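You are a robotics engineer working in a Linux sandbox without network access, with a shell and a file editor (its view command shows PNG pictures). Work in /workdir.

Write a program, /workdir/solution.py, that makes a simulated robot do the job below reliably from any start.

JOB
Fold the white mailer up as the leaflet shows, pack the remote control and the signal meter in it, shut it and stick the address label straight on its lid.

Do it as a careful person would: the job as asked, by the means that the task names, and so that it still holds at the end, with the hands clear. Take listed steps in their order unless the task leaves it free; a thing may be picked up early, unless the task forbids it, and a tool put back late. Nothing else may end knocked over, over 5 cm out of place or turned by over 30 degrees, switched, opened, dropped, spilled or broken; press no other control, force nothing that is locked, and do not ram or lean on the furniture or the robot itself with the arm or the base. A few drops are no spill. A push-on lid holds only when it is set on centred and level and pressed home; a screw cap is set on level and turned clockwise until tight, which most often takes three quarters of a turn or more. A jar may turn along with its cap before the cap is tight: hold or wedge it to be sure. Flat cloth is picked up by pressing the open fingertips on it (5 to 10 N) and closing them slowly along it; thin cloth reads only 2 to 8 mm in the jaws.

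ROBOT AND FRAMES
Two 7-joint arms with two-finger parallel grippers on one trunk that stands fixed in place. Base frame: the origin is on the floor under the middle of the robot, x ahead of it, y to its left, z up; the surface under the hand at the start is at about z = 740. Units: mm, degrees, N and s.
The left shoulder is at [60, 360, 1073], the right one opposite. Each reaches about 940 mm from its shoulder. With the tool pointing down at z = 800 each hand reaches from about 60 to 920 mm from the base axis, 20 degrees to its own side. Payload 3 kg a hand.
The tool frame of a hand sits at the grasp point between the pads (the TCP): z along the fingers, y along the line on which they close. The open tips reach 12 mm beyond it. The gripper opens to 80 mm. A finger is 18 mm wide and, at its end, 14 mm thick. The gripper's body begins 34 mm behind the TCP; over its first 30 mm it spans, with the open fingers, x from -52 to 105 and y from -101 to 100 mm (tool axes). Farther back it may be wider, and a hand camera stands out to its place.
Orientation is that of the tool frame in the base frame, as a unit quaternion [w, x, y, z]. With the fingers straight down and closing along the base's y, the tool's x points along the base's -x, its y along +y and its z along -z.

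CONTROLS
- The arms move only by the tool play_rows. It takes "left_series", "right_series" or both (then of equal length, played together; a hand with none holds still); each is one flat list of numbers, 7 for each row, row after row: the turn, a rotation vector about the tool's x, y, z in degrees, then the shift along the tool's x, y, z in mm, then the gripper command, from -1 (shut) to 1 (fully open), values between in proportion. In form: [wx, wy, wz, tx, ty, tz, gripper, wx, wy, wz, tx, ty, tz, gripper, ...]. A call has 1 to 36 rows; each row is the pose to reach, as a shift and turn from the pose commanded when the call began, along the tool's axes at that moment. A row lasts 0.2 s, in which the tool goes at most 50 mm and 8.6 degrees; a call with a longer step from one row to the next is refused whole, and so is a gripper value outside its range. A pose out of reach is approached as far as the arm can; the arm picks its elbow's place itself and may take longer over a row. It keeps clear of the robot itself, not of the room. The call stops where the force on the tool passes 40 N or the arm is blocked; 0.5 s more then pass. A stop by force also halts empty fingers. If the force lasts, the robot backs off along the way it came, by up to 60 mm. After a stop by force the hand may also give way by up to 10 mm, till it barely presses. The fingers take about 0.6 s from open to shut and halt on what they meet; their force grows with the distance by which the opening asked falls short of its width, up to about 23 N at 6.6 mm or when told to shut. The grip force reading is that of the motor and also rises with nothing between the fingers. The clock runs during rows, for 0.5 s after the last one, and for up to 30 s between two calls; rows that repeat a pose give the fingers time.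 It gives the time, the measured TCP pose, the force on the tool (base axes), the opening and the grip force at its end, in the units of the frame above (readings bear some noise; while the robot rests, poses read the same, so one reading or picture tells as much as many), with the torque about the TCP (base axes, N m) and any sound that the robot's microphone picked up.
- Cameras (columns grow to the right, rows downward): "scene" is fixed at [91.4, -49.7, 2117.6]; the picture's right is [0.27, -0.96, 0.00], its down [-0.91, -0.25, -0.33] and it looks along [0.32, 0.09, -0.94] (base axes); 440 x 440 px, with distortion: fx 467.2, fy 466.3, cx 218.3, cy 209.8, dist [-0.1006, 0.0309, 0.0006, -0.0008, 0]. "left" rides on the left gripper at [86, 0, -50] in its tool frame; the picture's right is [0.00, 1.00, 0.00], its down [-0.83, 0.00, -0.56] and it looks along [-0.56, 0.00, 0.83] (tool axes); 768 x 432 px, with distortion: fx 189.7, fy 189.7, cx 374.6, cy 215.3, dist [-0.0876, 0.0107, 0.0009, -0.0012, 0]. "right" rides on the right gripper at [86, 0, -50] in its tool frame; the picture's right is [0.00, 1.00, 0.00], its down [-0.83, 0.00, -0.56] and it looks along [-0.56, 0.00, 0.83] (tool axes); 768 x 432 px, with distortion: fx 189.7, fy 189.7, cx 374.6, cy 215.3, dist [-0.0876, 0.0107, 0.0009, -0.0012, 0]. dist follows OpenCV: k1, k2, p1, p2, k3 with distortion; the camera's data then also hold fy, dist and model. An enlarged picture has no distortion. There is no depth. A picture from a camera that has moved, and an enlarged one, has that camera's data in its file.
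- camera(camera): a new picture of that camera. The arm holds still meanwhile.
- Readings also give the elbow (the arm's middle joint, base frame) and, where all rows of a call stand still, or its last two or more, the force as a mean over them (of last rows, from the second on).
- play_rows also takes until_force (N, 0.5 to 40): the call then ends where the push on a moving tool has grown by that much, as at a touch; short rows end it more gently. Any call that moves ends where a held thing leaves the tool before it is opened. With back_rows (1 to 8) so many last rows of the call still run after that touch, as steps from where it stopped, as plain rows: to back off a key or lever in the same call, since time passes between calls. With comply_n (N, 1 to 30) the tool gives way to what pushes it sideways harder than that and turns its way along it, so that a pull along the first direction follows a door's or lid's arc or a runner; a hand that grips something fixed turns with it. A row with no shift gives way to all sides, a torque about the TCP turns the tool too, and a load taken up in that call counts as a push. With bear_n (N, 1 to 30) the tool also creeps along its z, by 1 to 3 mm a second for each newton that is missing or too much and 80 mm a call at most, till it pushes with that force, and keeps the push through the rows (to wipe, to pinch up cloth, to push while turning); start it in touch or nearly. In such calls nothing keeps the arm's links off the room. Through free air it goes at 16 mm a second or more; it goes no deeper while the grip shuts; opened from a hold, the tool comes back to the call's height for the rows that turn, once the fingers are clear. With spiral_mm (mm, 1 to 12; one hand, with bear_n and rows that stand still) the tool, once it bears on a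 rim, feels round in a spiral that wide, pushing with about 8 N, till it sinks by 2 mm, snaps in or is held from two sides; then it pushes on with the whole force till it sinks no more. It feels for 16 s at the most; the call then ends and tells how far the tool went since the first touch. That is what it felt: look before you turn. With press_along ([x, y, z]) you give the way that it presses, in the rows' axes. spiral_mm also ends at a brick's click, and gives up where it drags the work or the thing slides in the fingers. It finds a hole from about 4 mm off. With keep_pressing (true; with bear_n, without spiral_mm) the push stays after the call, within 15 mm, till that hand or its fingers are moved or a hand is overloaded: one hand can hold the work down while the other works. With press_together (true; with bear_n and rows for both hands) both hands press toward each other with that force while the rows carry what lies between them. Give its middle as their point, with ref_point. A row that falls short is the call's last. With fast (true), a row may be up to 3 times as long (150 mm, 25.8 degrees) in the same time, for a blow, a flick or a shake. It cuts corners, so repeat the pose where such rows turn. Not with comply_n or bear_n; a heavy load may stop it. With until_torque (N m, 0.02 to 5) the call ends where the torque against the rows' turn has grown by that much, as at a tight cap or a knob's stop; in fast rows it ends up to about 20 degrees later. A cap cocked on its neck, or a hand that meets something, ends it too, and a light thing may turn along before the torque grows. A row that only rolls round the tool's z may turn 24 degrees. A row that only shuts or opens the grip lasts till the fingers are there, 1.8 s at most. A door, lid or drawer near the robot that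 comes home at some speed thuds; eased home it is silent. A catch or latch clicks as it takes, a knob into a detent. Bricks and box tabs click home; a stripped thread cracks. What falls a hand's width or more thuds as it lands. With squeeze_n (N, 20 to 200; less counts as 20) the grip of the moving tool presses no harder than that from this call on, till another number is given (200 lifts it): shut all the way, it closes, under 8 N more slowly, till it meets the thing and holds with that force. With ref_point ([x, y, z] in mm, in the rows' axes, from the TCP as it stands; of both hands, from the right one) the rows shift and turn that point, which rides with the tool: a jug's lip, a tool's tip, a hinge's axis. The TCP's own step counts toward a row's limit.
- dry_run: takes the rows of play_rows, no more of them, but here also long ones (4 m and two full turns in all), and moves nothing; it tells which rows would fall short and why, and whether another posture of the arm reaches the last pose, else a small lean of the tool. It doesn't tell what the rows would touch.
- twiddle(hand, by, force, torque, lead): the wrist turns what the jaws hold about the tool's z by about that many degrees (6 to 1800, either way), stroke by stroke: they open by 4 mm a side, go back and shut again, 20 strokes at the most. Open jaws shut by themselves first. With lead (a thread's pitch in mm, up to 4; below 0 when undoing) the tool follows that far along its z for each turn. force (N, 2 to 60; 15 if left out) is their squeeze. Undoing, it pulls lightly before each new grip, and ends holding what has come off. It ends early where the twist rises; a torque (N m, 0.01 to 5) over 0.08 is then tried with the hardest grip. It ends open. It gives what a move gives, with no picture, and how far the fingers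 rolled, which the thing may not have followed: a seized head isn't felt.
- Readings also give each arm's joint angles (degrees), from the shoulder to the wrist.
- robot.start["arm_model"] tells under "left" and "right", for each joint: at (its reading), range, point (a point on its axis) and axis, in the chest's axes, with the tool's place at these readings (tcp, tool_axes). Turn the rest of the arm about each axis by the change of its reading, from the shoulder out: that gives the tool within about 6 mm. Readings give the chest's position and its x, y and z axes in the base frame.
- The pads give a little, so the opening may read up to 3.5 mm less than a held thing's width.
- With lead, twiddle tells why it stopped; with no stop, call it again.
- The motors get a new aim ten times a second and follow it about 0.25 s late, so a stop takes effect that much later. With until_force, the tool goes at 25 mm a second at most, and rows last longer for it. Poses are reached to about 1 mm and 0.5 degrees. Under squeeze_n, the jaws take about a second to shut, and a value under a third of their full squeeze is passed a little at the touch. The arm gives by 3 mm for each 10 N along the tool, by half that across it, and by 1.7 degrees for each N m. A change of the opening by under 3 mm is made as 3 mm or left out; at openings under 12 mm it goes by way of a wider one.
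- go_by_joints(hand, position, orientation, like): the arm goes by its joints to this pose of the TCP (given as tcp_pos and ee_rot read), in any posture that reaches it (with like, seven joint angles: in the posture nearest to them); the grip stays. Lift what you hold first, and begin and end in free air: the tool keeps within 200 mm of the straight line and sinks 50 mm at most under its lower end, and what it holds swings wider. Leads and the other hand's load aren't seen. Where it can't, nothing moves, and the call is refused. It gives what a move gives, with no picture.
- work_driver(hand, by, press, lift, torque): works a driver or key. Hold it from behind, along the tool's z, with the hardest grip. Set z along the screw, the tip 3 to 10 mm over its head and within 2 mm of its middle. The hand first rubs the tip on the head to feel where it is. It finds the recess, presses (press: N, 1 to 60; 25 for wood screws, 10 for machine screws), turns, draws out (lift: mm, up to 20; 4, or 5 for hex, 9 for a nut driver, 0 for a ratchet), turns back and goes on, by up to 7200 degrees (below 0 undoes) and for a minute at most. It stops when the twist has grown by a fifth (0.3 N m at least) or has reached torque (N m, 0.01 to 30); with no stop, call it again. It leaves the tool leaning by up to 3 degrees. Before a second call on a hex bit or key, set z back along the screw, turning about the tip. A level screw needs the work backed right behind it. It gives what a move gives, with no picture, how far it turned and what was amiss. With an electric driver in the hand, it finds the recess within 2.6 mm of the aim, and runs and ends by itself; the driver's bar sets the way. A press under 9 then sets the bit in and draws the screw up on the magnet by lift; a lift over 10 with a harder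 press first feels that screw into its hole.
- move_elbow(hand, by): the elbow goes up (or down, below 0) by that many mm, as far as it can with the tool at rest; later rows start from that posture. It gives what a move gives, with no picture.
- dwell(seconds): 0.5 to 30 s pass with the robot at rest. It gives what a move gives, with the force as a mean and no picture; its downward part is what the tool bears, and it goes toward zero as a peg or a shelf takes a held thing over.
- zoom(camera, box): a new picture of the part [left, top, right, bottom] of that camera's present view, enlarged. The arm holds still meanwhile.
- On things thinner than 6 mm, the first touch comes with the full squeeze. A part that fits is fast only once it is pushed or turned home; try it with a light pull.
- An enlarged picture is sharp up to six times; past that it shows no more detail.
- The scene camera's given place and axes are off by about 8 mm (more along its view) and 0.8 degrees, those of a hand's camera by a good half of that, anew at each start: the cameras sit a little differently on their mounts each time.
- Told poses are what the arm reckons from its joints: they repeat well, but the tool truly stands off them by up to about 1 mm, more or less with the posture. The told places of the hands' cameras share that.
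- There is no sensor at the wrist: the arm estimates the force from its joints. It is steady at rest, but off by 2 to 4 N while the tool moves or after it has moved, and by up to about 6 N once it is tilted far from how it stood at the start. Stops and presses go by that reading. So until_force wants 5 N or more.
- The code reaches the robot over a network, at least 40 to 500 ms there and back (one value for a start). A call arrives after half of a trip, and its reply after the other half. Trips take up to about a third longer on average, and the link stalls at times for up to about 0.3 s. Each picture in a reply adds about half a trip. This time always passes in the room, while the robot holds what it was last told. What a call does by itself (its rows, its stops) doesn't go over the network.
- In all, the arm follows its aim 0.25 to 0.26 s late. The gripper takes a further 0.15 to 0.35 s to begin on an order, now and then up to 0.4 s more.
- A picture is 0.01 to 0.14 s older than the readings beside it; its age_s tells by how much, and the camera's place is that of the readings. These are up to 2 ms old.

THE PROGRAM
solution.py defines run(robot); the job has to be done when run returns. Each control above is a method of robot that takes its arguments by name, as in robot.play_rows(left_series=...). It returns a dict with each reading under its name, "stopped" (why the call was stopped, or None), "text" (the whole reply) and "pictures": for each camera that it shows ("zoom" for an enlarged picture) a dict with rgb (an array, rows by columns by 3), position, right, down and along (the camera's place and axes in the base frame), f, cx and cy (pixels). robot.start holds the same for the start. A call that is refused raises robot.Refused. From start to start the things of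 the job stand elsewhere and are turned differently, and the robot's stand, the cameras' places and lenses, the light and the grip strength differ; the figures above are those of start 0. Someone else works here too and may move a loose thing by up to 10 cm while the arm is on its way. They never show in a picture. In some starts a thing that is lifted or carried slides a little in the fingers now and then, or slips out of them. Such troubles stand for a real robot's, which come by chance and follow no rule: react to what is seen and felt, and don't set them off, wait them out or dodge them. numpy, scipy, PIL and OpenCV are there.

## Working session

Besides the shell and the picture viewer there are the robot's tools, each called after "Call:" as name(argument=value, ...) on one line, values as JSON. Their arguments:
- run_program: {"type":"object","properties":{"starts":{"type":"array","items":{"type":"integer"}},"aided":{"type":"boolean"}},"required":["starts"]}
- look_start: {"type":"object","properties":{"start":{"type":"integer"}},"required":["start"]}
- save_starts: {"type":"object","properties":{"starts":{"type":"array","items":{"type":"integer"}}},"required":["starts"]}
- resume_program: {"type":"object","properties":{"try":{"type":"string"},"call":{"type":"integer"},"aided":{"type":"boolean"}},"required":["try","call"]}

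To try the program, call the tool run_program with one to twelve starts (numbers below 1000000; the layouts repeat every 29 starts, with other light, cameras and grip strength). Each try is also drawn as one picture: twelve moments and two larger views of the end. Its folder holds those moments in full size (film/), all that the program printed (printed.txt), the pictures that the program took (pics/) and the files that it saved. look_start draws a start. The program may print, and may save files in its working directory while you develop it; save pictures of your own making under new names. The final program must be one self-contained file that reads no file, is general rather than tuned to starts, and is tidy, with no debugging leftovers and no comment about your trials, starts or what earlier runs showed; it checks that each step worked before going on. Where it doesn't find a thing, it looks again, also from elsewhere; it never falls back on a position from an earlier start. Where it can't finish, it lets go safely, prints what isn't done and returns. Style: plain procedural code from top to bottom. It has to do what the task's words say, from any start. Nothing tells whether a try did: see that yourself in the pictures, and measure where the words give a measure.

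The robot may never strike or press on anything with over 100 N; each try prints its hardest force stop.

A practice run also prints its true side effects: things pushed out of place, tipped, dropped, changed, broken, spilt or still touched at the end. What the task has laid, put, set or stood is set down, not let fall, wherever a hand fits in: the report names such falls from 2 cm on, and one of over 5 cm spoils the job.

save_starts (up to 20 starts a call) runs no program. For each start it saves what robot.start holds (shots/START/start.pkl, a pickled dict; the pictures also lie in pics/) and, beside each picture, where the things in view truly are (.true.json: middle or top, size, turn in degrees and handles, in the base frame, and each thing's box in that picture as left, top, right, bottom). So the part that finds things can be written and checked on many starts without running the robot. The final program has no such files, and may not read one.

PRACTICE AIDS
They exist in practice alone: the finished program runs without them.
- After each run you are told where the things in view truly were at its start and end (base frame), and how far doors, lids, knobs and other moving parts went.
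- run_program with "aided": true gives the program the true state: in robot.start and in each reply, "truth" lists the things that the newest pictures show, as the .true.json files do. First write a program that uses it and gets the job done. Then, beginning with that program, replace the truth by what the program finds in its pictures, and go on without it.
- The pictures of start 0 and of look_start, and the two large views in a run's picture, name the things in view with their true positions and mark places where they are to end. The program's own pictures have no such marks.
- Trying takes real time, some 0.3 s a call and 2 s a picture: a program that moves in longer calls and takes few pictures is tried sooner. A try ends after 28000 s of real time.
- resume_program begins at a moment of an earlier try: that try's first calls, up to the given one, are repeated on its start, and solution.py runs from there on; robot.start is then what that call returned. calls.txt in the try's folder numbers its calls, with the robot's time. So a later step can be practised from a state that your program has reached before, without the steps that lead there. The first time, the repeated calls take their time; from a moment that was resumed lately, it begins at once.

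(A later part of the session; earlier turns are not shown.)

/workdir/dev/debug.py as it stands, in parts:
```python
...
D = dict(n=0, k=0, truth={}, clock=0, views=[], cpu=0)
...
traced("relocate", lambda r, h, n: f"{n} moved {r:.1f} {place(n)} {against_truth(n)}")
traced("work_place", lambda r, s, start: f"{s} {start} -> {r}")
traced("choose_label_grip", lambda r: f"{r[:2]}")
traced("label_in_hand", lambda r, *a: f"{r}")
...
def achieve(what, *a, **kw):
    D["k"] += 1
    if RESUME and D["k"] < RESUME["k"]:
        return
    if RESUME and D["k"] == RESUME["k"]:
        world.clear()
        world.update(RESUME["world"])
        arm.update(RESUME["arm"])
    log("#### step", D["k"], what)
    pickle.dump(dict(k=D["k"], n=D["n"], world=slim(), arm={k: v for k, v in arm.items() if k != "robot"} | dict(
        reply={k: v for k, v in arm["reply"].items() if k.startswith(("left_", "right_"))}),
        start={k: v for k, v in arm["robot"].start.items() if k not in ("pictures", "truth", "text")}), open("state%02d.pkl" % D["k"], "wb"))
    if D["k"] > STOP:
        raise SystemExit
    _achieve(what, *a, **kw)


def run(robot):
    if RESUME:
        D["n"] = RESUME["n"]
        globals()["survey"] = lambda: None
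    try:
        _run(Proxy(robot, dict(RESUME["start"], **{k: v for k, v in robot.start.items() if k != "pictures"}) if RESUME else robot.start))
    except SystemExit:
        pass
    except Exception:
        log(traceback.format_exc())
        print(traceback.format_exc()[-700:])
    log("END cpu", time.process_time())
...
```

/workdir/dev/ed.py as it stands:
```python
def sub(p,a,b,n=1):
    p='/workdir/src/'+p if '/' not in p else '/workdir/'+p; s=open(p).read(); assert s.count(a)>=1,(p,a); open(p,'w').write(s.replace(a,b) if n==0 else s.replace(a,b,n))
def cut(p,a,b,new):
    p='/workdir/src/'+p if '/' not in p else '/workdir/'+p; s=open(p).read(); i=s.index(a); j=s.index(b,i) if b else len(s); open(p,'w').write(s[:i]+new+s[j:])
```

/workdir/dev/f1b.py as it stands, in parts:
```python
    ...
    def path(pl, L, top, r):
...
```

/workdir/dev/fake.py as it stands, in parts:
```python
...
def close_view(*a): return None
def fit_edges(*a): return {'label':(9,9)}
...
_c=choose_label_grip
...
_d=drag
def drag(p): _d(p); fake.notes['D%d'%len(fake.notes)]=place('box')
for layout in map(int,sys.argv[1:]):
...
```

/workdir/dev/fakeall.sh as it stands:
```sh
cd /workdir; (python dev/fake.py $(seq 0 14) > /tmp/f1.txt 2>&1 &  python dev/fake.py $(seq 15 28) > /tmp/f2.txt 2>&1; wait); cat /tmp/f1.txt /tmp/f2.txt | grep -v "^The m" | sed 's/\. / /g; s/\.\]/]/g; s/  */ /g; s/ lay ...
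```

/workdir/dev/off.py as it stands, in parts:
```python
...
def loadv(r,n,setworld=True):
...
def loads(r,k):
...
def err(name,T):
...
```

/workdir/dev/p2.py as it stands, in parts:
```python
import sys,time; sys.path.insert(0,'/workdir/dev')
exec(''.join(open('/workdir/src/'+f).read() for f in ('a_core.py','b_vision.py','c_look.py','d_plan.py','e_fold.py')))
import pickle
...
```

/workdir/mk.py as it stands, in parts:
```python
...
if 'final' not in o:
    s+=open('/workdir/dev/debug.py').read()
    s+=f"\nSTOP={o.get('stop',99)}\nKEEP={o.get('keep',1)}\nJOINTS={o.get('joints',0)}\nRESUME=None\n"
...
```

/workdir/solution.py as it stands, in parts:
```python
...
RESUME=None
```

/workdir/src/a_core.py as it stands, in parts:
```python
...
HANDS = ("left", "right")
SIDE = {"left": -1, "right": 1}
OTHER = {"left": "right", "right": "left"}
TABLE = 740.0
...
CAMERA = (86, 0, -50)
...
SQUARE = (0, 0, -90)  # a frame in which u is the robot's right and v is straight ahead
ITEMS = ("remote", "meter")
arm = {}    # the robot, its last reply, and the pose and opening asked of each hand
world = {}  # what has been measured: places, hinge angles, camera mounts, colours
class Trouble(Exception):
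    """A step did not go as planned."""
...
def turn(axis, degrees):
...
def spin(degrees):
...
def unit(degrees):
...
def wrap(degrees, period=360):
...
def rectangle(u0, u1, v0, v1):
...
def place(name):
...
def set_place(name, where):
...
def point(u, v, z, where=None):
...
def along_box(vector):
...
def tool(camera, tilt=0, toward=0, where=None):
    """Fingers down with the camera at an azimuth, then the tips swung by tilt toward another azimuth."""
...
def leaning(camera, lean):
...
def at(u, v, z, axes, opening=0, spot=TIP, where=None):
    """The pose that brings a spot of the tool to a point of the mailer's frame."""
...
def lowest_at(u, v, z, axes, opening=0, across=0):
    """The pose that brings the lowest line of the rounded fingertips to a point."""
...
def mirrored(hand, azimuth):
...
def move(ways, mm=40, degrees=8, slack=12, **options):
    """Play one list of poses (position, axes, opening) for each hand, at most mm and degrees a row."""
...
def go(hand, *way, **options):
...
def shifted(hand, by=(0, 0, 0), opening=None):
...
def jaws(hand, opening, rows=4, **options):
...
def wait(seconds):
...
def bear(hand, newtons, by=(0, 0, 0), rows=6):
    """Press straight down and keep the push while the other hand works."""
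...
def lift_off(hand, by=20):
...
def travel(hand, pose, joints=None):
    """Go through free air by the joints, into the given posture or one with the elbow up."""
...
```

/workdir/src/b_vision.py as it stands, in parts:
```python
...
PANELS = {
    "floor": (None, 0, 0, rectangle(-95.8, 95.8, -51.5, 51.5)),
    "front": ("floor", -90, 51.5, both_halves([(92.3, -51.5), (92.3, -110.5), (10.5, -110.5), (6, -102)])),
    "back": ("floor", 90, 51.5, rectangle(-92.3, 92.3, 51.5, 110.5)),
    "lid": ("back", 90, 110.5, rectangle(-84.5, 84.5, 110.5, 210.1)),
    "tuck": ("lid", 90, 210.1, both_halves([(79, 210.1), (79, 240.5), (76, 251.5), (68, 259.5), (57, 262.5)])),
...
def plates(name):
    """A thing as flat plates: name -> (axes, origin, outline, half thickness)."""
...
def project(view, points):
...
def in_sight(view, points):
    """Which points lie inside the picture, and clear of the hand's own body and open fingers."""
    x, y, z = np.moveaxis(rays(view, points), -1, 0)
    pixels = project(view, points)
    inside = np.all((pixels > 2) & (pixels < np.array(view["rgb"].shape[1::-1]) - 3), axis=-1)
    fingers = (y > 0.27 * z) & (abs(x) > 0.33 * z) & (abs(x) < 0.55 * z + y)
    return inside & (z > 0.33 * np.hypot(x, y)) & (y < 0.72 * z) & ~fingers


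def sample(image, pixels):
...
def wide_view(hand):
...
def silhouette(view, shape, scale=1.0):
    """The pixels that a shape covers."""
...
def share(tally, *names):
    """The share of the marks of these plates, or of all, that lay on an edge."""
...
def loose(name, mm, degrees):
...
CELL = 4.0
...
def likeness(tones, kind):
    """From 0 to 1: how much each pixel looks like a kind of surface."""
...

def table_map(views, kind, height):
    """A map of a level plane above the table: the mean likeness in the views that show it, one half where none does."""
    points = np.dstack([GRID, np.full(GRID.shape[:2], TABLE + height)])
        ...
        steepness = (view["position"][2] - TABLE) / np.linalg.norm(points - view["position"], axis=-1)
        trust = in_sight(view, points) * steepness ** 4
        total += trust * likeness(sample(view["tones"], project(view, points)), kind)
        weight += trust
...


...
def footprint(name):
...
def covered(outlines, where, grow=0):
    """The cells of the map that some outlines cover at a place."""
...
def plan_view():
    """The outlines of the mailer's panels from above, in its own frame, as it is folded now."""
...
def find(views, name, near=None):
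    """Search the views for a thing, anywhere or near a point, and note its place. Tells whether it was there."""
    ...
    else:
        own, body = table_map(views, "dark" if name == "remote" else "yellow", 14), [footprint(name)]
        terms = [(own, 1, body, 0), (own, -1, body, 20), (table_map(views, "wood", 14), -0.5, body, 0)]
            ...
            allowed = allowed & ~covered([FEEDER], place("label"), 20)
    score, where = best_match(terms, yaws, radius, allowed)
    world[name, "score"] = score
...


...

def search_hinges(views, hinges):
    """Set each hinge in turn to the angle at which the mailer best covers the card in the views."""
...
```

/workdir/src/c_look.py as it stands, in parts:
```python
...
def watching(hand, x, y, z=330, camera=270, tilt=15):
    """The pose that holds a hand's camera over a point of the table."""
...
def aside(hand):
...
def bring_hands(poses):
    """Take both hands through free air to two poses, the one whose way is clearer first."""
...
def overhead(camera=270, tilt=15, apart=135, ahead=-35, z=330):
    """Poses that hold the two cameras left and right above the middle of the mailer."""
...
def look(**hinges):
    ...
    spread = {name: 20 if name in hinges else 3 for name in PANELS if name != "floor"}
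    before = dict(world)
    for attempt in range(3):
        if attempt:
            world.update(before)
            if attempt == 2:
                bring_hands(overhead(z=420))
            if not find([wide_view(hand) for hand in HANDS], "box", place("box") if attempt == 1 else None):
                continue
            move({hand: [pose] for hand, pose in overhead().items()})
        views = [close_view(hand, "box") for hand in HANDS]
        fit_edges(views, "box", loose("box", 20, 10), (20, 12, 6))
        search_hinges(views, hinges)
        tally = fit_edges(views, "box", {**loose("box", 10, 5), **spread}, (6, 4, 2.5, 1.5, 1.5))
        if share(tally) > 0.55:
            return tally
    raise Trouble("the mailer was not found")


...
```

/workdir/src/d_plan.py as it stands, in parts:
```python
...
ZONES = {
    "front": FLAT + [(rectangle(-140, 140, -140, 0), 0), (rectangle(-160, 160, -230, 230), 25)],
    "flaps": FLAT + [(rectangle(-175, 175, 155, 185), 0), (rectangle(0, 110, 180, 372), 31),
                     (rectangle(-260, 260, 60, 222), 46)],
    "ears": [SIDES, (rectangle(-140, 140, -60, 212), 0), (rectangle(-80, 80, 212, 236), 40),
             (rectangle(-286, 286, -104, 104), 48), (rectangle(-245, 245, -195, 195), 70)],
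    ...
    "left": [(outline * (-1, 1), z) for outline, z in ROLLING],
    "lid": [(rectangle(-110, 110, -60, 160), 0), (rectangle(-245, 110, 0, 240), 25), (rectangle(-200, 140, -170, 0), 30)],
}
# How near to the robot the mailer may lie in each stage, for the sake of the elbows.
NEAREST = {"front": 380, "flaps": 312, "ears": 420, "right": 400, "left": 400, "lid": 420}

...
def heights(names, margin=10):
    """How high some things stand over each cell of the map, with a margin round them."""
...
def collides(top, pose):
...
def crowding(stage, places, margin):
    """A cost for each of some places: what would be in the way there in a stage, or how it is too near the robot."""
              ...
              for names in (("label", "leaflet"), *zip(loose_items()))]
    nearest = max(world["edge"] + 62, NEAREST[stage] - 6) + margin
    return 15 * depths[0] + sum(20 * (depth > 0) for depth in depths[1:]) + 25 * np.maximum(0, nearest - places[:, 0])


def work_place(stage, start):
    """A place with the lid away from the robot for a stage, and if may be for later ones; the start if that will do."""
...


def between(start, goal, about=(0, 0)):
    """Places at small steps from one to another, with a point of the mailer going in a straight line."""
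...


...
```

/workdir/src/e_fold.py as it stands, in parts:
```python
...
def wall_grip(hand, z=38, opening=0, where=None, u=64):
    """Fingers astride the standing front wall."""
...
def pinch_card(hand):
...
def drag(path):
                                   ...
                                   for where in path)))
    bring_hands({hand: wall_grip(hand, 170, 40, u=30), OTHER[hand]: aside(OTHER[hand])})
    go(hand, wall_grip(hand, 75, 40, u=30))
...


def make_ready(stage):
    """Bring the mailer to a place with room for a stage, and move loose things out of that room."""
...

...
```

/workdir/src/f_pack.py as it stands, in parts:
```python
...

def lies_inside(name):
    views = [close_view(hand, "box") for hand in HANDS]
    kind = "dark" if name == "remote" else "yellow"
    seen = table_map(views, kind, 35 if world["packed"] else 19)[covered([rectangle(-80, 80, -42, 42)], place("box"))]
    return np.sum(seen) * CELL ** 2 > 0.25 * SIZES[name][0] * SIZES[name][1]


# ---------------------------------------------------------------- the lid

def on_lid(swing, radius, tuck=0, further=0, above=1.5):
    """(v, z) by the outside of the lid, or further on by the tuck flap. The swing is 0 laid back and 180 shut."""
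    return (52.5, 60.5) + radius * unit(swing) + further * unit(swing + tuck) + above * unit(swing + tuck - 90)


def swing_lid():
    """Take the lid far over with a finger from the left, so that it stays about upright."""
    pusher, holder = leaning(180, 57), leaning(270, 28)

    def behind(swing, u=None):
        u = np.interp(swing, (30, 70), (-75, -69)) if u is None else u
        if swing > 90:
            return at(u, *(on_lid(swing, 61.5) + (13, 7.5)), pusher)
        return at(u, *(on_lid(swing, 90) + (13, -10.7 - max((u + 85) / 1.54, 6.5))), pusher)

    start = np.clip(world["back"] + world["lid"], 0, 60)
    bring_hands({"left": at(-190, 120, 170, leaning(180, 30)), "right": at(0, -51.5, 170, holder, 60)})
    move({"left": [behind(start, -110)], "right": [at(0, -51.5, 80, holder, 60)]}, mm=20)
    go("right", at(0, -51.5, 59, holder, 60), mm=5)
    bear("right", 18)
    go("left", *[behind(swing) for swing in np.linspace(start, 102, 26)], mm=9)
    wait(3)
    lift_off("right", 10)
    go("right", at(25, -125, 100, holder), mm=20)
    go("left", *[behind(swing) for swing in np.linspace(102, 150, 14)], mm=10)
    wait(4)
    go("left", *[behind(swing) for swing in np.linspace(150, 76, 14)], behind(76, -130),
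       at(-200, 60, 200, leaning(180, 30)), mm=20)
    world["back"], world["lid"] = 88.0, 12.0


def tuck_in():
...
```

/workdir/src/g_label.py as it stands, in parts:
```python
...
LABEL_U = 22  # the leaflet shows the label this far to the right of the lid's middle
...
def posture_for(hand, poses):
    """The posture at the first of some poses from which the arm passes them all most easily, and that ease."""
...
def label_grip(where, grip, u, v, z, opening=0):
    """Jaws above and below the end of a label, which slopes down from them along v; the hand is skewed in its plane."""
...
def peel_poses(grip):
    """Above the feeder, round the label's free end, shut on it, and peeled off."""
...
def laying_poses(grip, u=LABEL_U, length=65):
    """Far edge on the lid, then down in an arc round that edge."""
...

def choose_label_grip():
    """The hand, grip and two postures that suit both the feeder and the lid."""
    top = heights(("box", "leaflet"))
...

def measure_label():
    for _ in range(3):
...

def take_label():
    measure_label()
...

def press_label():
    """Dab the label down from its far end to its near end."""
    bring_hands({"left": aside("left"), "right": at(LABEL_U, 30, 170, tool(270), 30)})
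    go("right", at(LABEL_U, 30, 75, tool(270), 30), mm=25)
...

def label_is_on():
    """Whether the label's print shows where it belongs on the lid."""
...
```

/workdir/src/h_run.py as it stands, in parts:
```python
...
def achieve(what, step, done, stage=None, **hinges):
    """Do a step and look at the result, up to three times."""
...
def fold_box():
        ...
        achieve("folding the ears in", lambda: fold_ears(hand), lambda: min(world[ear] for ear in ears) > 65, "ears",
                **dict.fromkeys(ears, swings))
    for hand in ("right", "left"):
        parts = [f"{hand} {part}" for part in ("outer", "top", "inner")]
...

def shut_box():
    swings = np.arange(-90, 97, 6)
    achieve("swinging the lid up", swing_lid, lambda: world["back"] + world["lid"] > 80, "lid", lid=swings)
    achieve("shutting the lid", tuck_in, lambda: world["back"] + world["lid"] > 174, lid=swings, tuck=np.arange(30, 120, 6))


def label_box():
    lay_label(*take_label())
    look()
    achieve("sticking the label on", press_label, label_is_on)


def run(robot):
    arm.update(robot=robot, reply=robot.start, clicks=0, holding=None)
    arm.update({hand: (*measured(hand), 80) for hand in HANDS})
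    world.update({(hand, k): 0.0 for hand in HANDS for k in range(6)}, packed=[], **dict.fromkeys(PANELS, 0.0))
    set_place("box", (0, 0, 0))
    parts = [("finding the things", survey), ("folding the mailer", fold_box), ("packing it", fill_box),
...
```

View /tmp/a.png

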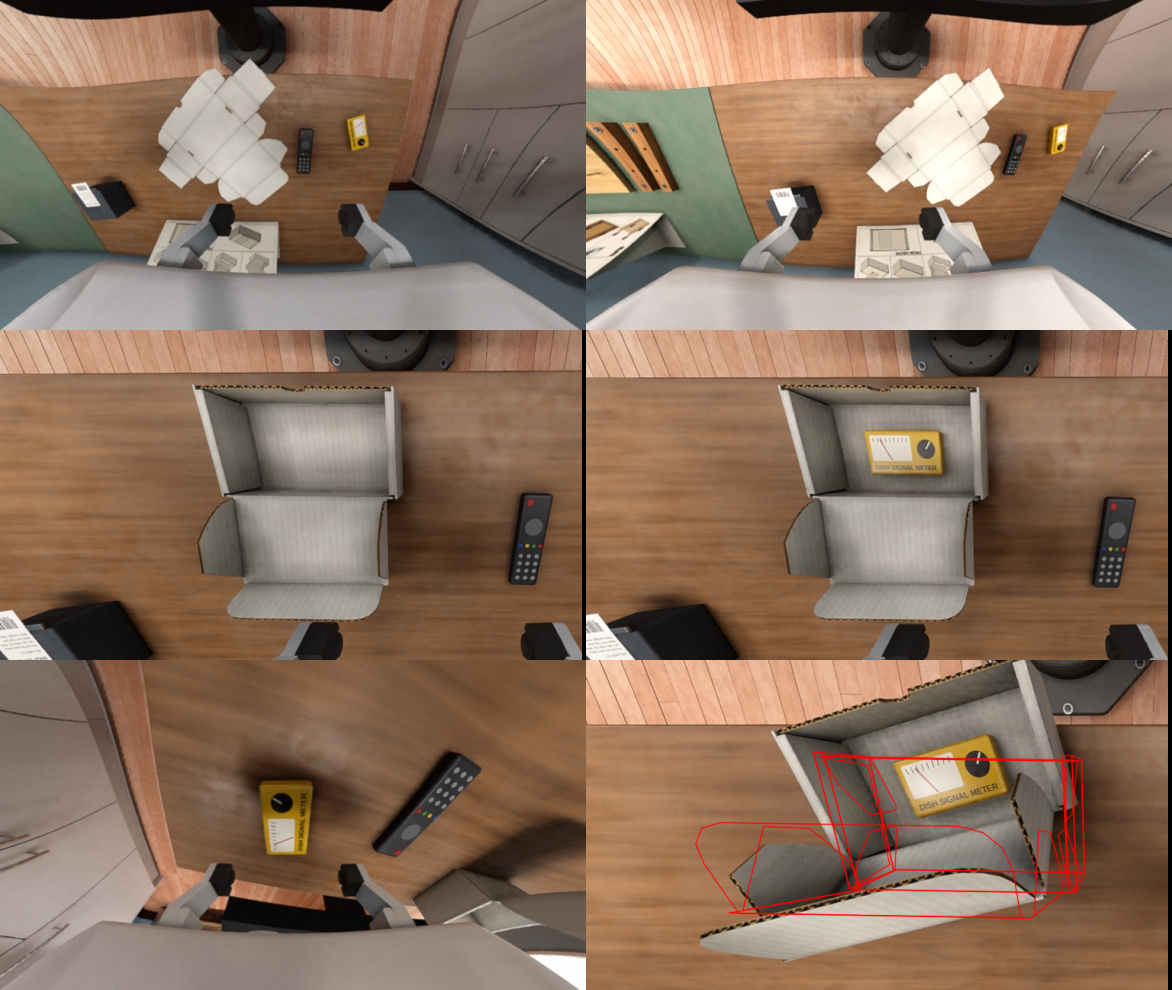

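```bash
cd /workdir && python - <<'EOF'
exec(open('/workdir/dev/ed.py').read())
# ---- masks for things that stand up from the table
sub('b_vision.py','''def table_map(views, kind, height):
    """A map of a level plane above the table: the mean likeness in the views that show it, one half where none does."""''','''def standing(*names):
    """The feeder and the leaflet as plates, a little larger than they are."""
    shape = {}
    if "label" in names:
        shape["feeder"] = (spin(world["label", "yaw"]), point(0, 0, 40, place("label")), rectangle(-70, 70, -50, 110), 42)
    if "leaflet" in names:
        shape["leaflet"] = (spin(world["leaflet", "yaw"]) @ turn((1, 0, 0), 54), point(0, 0, 0, place("leaflet")),
                            rectangle(-220, 220, 0, 340), 8)
    return shape


def table_map(views, kind, height, behind=()):
    """A map of a level plane over the table: the mean likeness in the views that show it, one half where none does."""''')
sub('b_vision.py','''        trust = in_sight(view, points) * steepness ** 4
        total += trust * likeness(sample(view["tones"], project(view, points)), kind)''','''        pixels = project(view, points)
        trust = in_sight(view, points) * steepness ** 4 * (sample(silhouette(view, standing(*behind)), pixels) == 0)
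        total += trust * likeness(sample(view["tones"], pixels), kind)''')
cut('b_vision.py','''        own, body = table_map(views, "dark" if name''','''    score, where = best_match''','''        own, wood = (table_map(views, kind, 14, ("label", "leaflet"))
                     for kind in ("dark" if name == "remote" else "yellow", "wood"))
        body = [footprint(name)]
        terms = [(own, 1, body, 0), (own, -1, body, 20), (wood, -0.5, body, 0)]
        yaws, radius, enough = range(-90, 90, 5), 100, 0.3 if name == "remote" else 0.25
        allowed = allowed & ~covered(plan_view(), place("box"), 0 if world["front"] < 60 else 12)
''')
cut('b_vision.py','def search_hinges',None,'''def search(views, choices):
    """Set each of some entries of world in turn to the choice at which the mailer best covers the card in the views."""
    scores = []
    for view in views:
        size = tuple(int(length * 0.25) for length in view["rgb"].shape[1::-1])
        grey = cv2.resize(likeness(view["tones"], "grey"), size, interpolation=cv2.INTER_AREA)
        area = (np.linalg.norm(view["position"] - point(0, 0, 0)) / (0.25 * view["f"])) ** 2
        scores.append(np.where(silhouette(view, standing("label", "leaflet"), 0.25), -0.5, 2 * grey - 1) * area)
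    for key, values in choices.items():
        expected, totals = world[key], []
        for world[key] in values:
            shape = plates("box")
            totals.append(sum(np.sum(score * silhouette(view, shape, 0.25)) for view, score in zip(views, scores))
                          - 4 * abs(world[key] - expected))
        world[key] = float(values[np.argmax(totals)])


def round_about(mm, degrees):
    """Choices for the mailer's place, in steps from the present one."""
    return {key: world[key] + step * np.arange(-4, 5) for key, step in loose("box", mm, degrees).items()}
''')
cut('c_look.py','''    before = dict(world)
    for attempt''','''        tally = fit_edges(views, "box", {**loose("box", 10, 5)''','''    before = dict(world)
    for attempt in range(3):
        if attempt:
            world.update(before)
            bring_hands(overhead(z=280 + 70 * attempt))
            views = [wide_view(hand) for hand in HANDS]
            if world["back"] < 30:
                find(views, "box", place("box") if attempt == 1 else None)
            for step in (30, 15, 15, 8):
                search(views, {**round_about(step, step / 3), **hinges})
            bring_hands(overhead())
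        views = [close_view(hand, "box") for hand in HANDS]
        search(views, {**hinges, **round_about(6, 2)})
        fit_edges(views, "box", loose("box", 20, 10), (12, 6))
        search(views, hinges)
''')
# ---- the lid stage, with the box turned sideways
sub('d_plan.py','''    "lid": [(rectangle(-110, 110, -60, 160), 0), (rectangle(-245, 110, 0, 240), 25), (rectangle(-200, 140, -170, 0), 30)],''','''    "lid": [(rectangle(-115, 115, -200, 300), 5), (rectangle(-130, 130, -270, 360), 70)],''')
sub('d_plan.py','''"left": 400, "lid": 420}''','''"left": 400, "lid": 400}''')
sub('d_plan.py','''    nearest = max(world["edge"] + 62, NEAREST[stage] - 6) + margin''','''    nearest = max(world["edge"] + (110 if stage == "lid" else 62), NEAREST[stage] - 6) + margin''')
cut('d_plan.py','def work_place','def between','''def work_place(stage, start, facing):
    """A place for a stage with the mailer turned about as facing, fit for later stages if may be; or the start."""
    grid = np.meshgrid(np.arange(310, 640, 8), np.arange(-160, 260, 8), facing + np.array([-10, 0, 10]))
    places = np.vstack([np.stack(grid, -1).reshape(-1, 3), start])
    cost = (3 * abs(wrap(places[:, 2] - facing)) + 0.25 * abs(places[:, 0] - 450) + 0.003 * (places[:, 1] - 20) ** 2
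            + 0.05 * np.linalg.norm(places[:, :2] - start[:2], axis=1))
    cost[:-1] += crowding(stage, places[:-1], 12) + 60
    cost[-1] += crowding(stage, places[-1:], 5)[0] + 100 * max(0, abs(wrap(start[2] - facing)) - 13)
    if np.argmin(cost) == len(cost) - 1:
        return start
    later = list(ZONES)[list(ZONES).index(stage) + 1:-1]
    suits = np.cumprod([crowding(name, places[:-1], 12) <= 40 for name in later], axis=0)
    return places[np.argmin(cost[:-1] - 25 * np.sum(suits, axis=0))]


''')
sub('e_fold.py','def make_ready(stage):','def make_ready(stage, facing=-90):')
sub('e_fold.py','work_place(stage, start)','work_place(stage, start, facing)')
cut('e_fold.py','''    bring_hands({hand: wall_grip(hand, 170, 40, u=30)''','def make_ready','''    bring_hands({hand: wall_grip(hand, 170, 26, u=30), OTHER[hand]: aside(OTHER[hand])})
    go(hand, wall_grip(hand, 75, 26, u=30))
    go(hand, wall_grip(hand, 42, 26, u=30), mm=10)
    pinch_card(hand)
    go(hand, *[wall_grip(hand, 42, where=where, u=30) for where in path], mm=15)
    set_place("box", path[-1])
    jaws(hand, 22)
    go(hand, wall_grip(hand, 90, 22, u=30), mm=20)


''')
cut('f_pack.py','def lies_inside',None,'''def lies_inside(name):
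    """Whether both cameras see the item's colour over the floor of the box."""
    kind, height = "dark" if name == "remote" else "yellow", 35 if world["packed"] else 19
    seen = np.min([table_map([close_view(hand, "box")], kind, height) for hand in HANDS], axis=0)
    return np.sum(seen[covered([rectangle(-64, 64, -30, 40)], place("box"))]) * CELL ** 2 > 1000


# ---------------------------------------------------------------- the lid

def on_lid(swing, radius, tuck=0, further=0, above=1.5):
    """(v, z) by the outside of the lid, or further on by the tuck flap. The swing is 0 laid back and 180 shut."""
    return (52.5, 60.5) + radius * unit(swing) + further * unit(swing + tuck) + above * unit(swing + tuck - 90)


def fence(azimuth, distance, z=36):
    """Open fingers that lean in on the front or the back wall."""
    return at(*(distance + 3) * unit(azimuth), z, leaning(azimuth, 45), 80, (-6, 0, 9))


def swing_lid(front, back):
    """Take the lid far over from behind, so that it stays about upright, while the other hand steadies the box."""
    pusher, holder = leaning(90, 55), leaning(270, 28)

    def behind(swing, gap=0):
        clear = 3 + gap + 14 * max(0, unit(35 - swing)[1])
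        return at(0, *on_lid(swing, 86, above=1.5 + clear), pusher, 50, (np.interp(swing, (115, 135), (-6, 6)), 0, 9))

    start = np.clip(world["back"] + world["lid"], 0, 90)
    first = behind(start, 5)
    away = first[0] - 45 * pusher[:, 2] + (0, 0, -15)
    bring_hands({back: (away + (0, 0, 100), *first[1:]), front: at(0, -51.5, 170, holder, 60)})
    move({back: [(away, *first[1:])], front: [at(0, -51.5, 80, holder, 60)]}, mm=20)
    go(front, at(0, -51.5, 59, holder, 60), mm=5)
    bear(front, 18)
    go(back, first, *[behind(swing) for swing in np.linspace(start, 100, 26)], mm=10)
    wait(3)
    lift_off(front, 10)
    go(front, at(0, -85, 68, holder, 80), fence(270, 75), mm=15)
    go(front, fence(270, 53.3), mm=6)
    go(back, *[behind(swing) for swing in np.linspace(100, 127, 8)], mm=10)
    wait(2)
    go(front, fence(270, 120, 45), mm=15)
    go(back, *[behind(swing) for swing in np.linspace(127, 150, 7)], mm=10)
    wait(4)
    go(back, *[behind(swing) for swing in np.linspace(150, 70, 14)], at(0, 140, 190, pusher, 50), mm=20)
    world["back"], world["lid"] = 88.0, 12.0


def tuck_in(front, back):
    """Astride lid and tuck flap, fold the flap in and press the lid home; the other hand backs the box."""
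    camera = mirrored(front, 180)

    def pushing(swing, roll, opening, radius=80, up=0):
        axes = tool(camera, roll, 90)
        return at(0, *(on_lid(swing, radius) + (0, up)), axes, opening,
                  (0, np.sign(along_box(axes[:, 1])[1]) * opening / 2, 12))

    def squeezing(swing, tuck):
        lid, flap = on_lid(swing, 80), on_lid(swing, 99.6, tuck, 27)
        roll = np.degrees(np.arctan2(*(lid - flap)[::-1]))
        return at(0, *(lid + flap) / 2, tool(camera, roll, 90), np.linalg.norm(lid - flap))

    start = min(world["back"] + world["lid"] - 8, 136)
    bring_hands({back: fence(90, 170, 130), front: at(0, 0, 240, tool(camera), 80)})
    go(front, pushing(start, -8, 80, 85, 70))
    go(front, *[pushing(swing, np.interp(swing, (90, 144), (-8, 5)), 80, np.interp(swing, (90, 144), (85, 80)))
                for swing in np.linspace(start, 144, 16)], mm=9, degrees=5)
    go(back, fence(90, 110, 45), fence(90, 70))
    go(back, fence(90, 53.3), mm=6)
    go(front, *[squeezing(144, tuck) for tuck in np.linspace(min(72, world["tuck"]), 114, 11)],
       *[squeezing(144, 114)] * 4, *[squeezing(swing, 114) for swing in np.linspace(144, 157, 8)], mm=6, degrees=5)
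    roll = np.degrees(np.arcsin(along_box(arm[front][1][:, 2])[1]))
    go(front, *[pushing(swing, np.interp(swing, (157, 178), (roll, -3)), np.interp(swing, (157, 166), (28, 34)))
                for swing in np.linspace(157, 187, 30)], mm=6, degrees=5, slack=20)
    wait(2)
    go(front, pushing(170, -3, 34), at(0, -40, 200, tool(camera), 34), mm=10)
    go(back, fence(90, 70), fence(90, 170, 130))
    world["back"], world["lid"], world["tuck"] = 90.0, 90.0, 90.0
''')
cut('g_label.py','def choose_label_grip','def measure_label','''def choose_label_grip(hands, laying):
    """The hand, the grip and the postures that suit the feeder best and, if laying, the lid as well."""
    top = heights(("box", "leaflet") if laying else ("leaflet",))
    best = (-np.inf, None)
    for hand in hands:
        for slope, skew in ((36, 0), (38, -15), (38, 15), (41, -30), (41, 30), (45, 0), (45, -45), (45, 45), (54, 0)):
            penalty = abs(skew) / 8 + (slope - 36) / 2 + 6 * (SIDE[hand] * world["label", "y"] > 0)
            for flip in (1, -1):
                grip = (slope, skew, flip)
                near, _, away = peel_poses(grip)
                ways = [near + away[2:]]
                if laying:
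                    lay = laying_poses(grip)
                    ways.append([showing_pose(grip), lay[1], lay[-1], label_grip(place("box"), grip, LABEL_U, -75, 78)])
                if 30 - penalty > best[0] and not any(collides(top, pose) for pose in near):
                    eases, postures = zip(*(posture_for(hand, way) for way in ways))
                    if min(eases) - penalty > best[0]:
                        best = (min(eases) - penalty, (hand, grip, postures))
    if best[1] is None:
        raise Trouble("the label is out of reach")
    return best[1]


''')
sub('g_label.py','''def choose_label_grip''','''def showing_pose(grip):
    return label_grip(place("box"), grip, 0, -120, 170)


def choose_label_grip''')
cut('g_label.py','def take_label','def press_label','''def take_label(hand):
    """Peel the label off the feeder and hold it up in front of the box. Gives the grip."""
    measure_label()
    _, grip, (taking, showing) = choose_label_grip([hand], True)
    near, shut, away = peel_poses(grip)
    other = OTHER[hand]
    travel(other, watching(other, 420, SIDE[hand] * 470, 400))
    travel(hand, near[0], taking)
    go(hand, *near[:2], mm=20)
    go(hand, near[2], mm=6)
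    go(hand, *shut, *shut[-1:] * 4)
    go(hand, *away[:3], mm=4)
    go(hand, away[3], shifted(hand, away[3][0] - away[2][0] + (0, 0, 50)), mm=15)
    travel(hand, showing_pose(grip), showing)
    return grip


def label_in_hand(hand, grip):
    """See from the other hand how the label lies in the jaws: its skew, its offset sideways and its free length."""
    other, yaw = OTHER[hand], world["box", "yaw"]
    axes = spin(yaw) @ turn((1, 0, 0), -grip[0] - 4)
    jaws_at = point(0, -120, 170)
    middle = jaws_at + 23 * axes[:, 1]
    feeder = place("label")
    set_place("label", (*middle[:2], yaw))
    world["label", "rise"], world["label", "roll"] = middle[2] - TABLE - 75, -grip[0] - 4.0
    pose = at(0, 120, 330, tool(90), 80, CAMERA)
    travel(other, pose)
    go(other, pose, pose)
    tally = fit_edges([close_view(other, "label")], "label", {**loose("label", 6, 4), ("label", "roll"): 2})
    offset = (point(0, 0, 75 + world["label", "rise"], place("label")) - jaws_at) @ axes
    skew = grip[1] + wrap(yaw - world["label", "yaw"]) * unit(grip[0])[0]
    set_place("label", feeder)
    world["label", "rise"] = world["label", "roll"] = 0.0
    if share(tally) < 0.4:
        raise Trouble("the label is not in the fingers")
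    return skew, offset[0], 42 + offset[1]


def lay_label(hand):
    """Lay the far end on the lid, pin it with the other hand, and draw the finger out from under the near end."""
    other, grip = OTHER[hand], take_label(hand)
    skew, sideways, length = label_in_hand(hand, grip)
    grip, u, box = (grip[0], skew, grip[2]), LABEL_U - sideways, place("box")
    presser = leaning(90, 45)
    go(other, lowest_at(LABEL_U, 90, 120, presser, 20))
    poses = laying_poses(grip, u, length)
    go(hand, poses[0])
    go(hand, poses[1], mm=12)
    go(hand, *poses[2:], mm=4)
    go(other, lowest_at(LABEL_U, 31, 75, presser, 20), mm=12)
    go(other, lowest_at(LABEL_U, 31, 57, presser, 20), mm=3)
    go(hand, *[label_grip(box, grip, u, 42.5 - length + part / 4, 73.5 + part / 3, part) for part in (4, 8, 12, 12)])
    go(hand, label_grip(box, grip, u, -72, 77.5, 12), mm=2)
    go(hand, label_grip(box, grip, u, -120, 170, 12), mm=20)
    go(other, lowest_at(LABEL_U, 31, 75, presser, 20), mm=6)


''')
cut('g_label.py','def press_label','def label_is_on','''def press_label(hand):
    """Dab the label down from its far end to its near end."""
    axes = tool(270 if hand == "right" else 90, where=SQUARE) if False else tool(270)
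    bring_hands({OTHER[hand]: aside(OTHER[hand]), hand: at(LABEL_U, 30, 170, axes, 30)})
    go(hand, at(LABEL_U, 30, 75, axes, 30), mm=25)
    for v in (32, 16, 0, -16, -32):
        go(hand, *[at(LABEL_U, v, z, axes, opening) for opening in (30, 0)
                   for z in (66, 66, 66, 61, 58, 56.5, 56.5, 60, 66)], mm=12)
    go(hand, at(LABEL_U, -32, 150, axes, 0), mm=20)


''')
sub('g_label.py','tool(270 if hand == "right" else 90, where=SQUARE) if False else tool(270)','tool(270)')
cut('h_run.py','def shut_box','def run(','''def shut_box():
    """The box is first turned with its front to the hand that is to bring the label."""
    front = world["front hand"] = choose_label_grip(HANDS, False)[0]
    swings = np.arange(-90, 97, 6)
    achieve("turning the box", lambda: make_ready("lid", mirrored(front, 0)), lambda: True)
    achieve("swinging the lid up", lambda: swing_lid(front, OTHER[front]), lambda: world["back"] + world["lid"] > 80,
            lid=swings)
    achieve("shutting the lid", lambda: tuck_in(front, OTHER[front]), lambda: world["back"] + world["lid"] > 174,
            lid=swings, tuck=np.arange(30, 120, 6))


def label_box():
    achieve("laying the label on the lid", lambda: lay_label(world["front hand"]), label_is_on)
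    achieve("sticking the label on", lambda: press_label(world["front hand"]), label_is_on)


''')
sub('h_run.py','''                **dict.fromkeys(ears, swings))
''','''                **dict.fromkeys(ears, swings[:16]))
''')
sub('dev/debug.py','lambda r, s, start:','lambda r, s, start, f:')
sub('dev/debug.py','lambda r: f"{r[:2]}"','lambda r, *a: f"{r[:2]}"')
sub('dev/debug.py','''    if RESUME and D["k"] < RESUME["k"]:
        return
    if RESUME and D["k"] == RESUME["k"]:
        world.clear()
        world.update(RESUME["world"])
''','''    if RESUME and D["k"] < RESUME["k"]:
        return
    if RESUME and D["k"] == RESUME["k"]:
        world.update(RESUME["world"])
''')
sub('dev/debug.py','''globals()["survey"] = lambda: None''','''globals()["survey"] = lambda: world.update(RESUME["world"], packed=[])''')
sub('dev/fake.py','''def choose_label_grip():
    t=time.time(); r=_c();''','''def choose_label_grip(*a):
    t=time.time(); r=_c(*a);''')
sub('dev/fake.py',"def drag(p): _d(p);","def drag(p): _d(p); fake.held=3;")
EOF
cat > /tmp/t1.py <<'EOF'
exec(open('/workdir/dev/off.py').read())
for r in sorted(glob.glob('/workdir/runs/07[68]*')):
    r=r.split('/')[-1]
    V=[loadv(r,2),loadv(r,3)]; T=V[1]['truth']; loads(r,1)
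    for n in ITEMS:
        print('  ',n,find(V,n),'%.2f'%world[n,'score'],err(n,T),end=' ')
    print()
for a in (281,307):
    V=[loadv('078',a),loadv('078',a+1)]
    for kind,h in (('dark',19),('yellow',19)):
        seen=np.min([table_map([v],kind,h) for v in V],axis=0); print(kind,np.sum(seen[covered([rectangle(-64, 64, -30, 40)], place("box"))])*16)
V=[loadv('078',328),loadv('078',329)]; loads('078',11); world['lid']=12.
t=time.time(); hinges={'lid':np.arange(-90,97,6)}
for step in (30,15,15,8): search(V,{**round_about(step,step/3),**hinges}); print(place('box'),world['lid'],time.time()-t)
V=[loadv('078',326),loadv('078',327)]; loads('078',11); world['lid']=12.
search(V,{**hinges,**round_about(6,2)}); print(place('box'),world['lid']); fit_edges(V, "box", loose("box", 20, 10), (12, 6)); search(V,hinges); print(place('box'),world['lid'])
t=fit_edges(V, "box", {**loose("box", 10, 5), **{name: 20 if name in hinges else 3 for name in PANELS if name != "floor"}}, (6, 4, 2.5, 1.5, 1.5)); print(place('box'),world['lid'],share(t))
EOF
python /tmp/t1.py; bash dev/fakeall.sh | sed 's/park [a-z]*=\[[^]]*\]/P/g'
```

```text
   remote True 0.65 [-1.   4.9 -5. ]    meter True 0.51 [ 2.3 -3.9 -1. ] 
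   remote True 0.60 [ 6.7 -0.5  2. ]    meter True 0.49 [ 7.  -0.7 -1. ] 
   remote True 0.70 [ 1.7  2.6 -2. ]    meter True 0.54 [ 3.  -1.1  1. ] 
   remote True 0.74 [ 5.2  2.3 -1. ]    meter True 0.44 [-6.6 -4.7  5. ] 
   remote True 0.57 [7.9 2.3 2. ]    meter True 0.54 [ 0.1 -3.2  3. ] 
dark 127.44465
yellow 0.004852691
dark 1508.9832
yellow 726.15686
[425.9  13.2 -70.9] 6.0 0.15213346481323242
[410.9  13.2 -60.9] 6.0 0.30080342292785645
[410.9  13.2 -60.9] 6.0 0.443436861038208
[410.9   5.2 -63.5] 0.0 0.5922236442565918
[419.9  13.2 -98.9] 66.0
[ 420.    11.8 -100.5] 66.0
[ 417.8   16.  -102.6] 65.97675927723985 0.15180722891566265
0 t=868 P [430 48 -100] right (45, 0, -1)=2 [446 24 0] right (45, 0, 1)=2
1 t=909 [398 -24] [318 16] P [446 16] right (38, 15, -1)=2 [446 16 0] right (38, 15, 1)=2
2 t=837 [470 24] right (36, 0, -1)=2 [518 24 0] right (36, 0, 1)=2
3 t=835 [470 64] right (36, 0, -1)=2 [518 24 0] right (36, 0, 1)=2
4 t=856 [398 16] [446 16] right (38, 15, -1)=2 [446 16 0] right (38, -15, 1)=2
5 t=892 [390 16] P [446 16] right (38, 15, -1)=2 [446 16 0] right (38, -15, 1)=2
6 t=909 [411 39 -25] [422 24] [342 24] [446 80] right (36, 0, -1)=2 [438 32 0] right (36, 0, 1)=2
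7 t=863 [496 -21 -24] [430 16] right (36, 0, -1)=2 [462 16 0] right (45, 0, 1)=2
8 t=912 [438 -16] P [358 -8] [446 8] right (38, 15, -1)=2 [446 8 0] right (38, -15, 1)=2
9 t=881 [454 32] [374 40] [446 48] right (45, 0, 1)=2 [446 40 0]
10 t=832 [486 120] crease_tuck:reachr=16 survey:reachr=8 right (36, 0, -1)=2 [534 40 -10] right (36, 0, 1)=2
11 t=811 [470 184 -100] [470 80 -100] right (54, 0, -1)=2 [518 24 -10] TROUBLE the label is out of reach=1
12 t=915 P [419 61 205] [398 32] [438 24] right (38, -15, -1)=2 [446 40 360] right (38, -15, 1)=2
13 t=1018 P P [472 152 158] [438 104] [358 128] [470 152 260] [518 152 280] [454 96] left (54, 0, -1)=2 [454 240 180]
14 t=943 [398 -64] P [318 -8] P [446 16] right (41, -30, 1)=2 [446 16 0] right (38, -15, 1)=2
15 t=948 P P [430 16] [350 16] [454 24] left (45, 0, -1)=2 [454 40 180]
16 t=813 right (38, 15, -1)=2 [470 8 0] right (38, -15, 1)=2
17 t=832 [430 16] right (36, 0, -1)=2 [462 16 0] right (36, 0, 1)=2
18 t=880 [406 24] [334 16] [446 16] right (38, 15, -1)=2 [446 16 0] right (38, -15, 1)=2
19 t=941 [414 -40] P [358 -24] P [446 16] right (45, 0, -1)=2 [446 16 0] right (45, 0, 1)=2
20 t=970 P [411 69 -25] [422 40] [326 96] [438 120] right (45, 0, 1)=2 [422 112 0]
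21 t=838 [454 24] right (45, 0, -1)=2 [486 24 360] right (45, 0, 1)=2
22 t=911 P [438 8] [350 16] [446 32] right (45, 0, -1)=2 [446 32 0] right (45, 0, 1)=2
23 t=959 P [432 65 -25] [438 80] [350 112] [470 136] [502 120 -80] left (54, 0, -1)=2 [470 208 -180]
24 t=863 [493 150 204] [438 96] right (45, 0, 1)=2 [486 104 360]
25 t=915 P [414 32] [334 24] [446 64] right (54, 0, 1)=2 [446 32 0]
26 t=939 [411 1 205] [390 -8] [318 16] P [430 56 280] right (38, 15, 1)=2 [430 32 360] right (38, -15, 1)=2
27 t=883 [444 65 205] [398 24] [446 24] right (36, 0, 1)=2 [446 24 360]
28 t=864 [458 80 206] [430 24 260] roll_side:reachr=20 survey:reachr=55 right (36, 0, -1)=2 [454 24 360] right (36, 0, 1)=2
```

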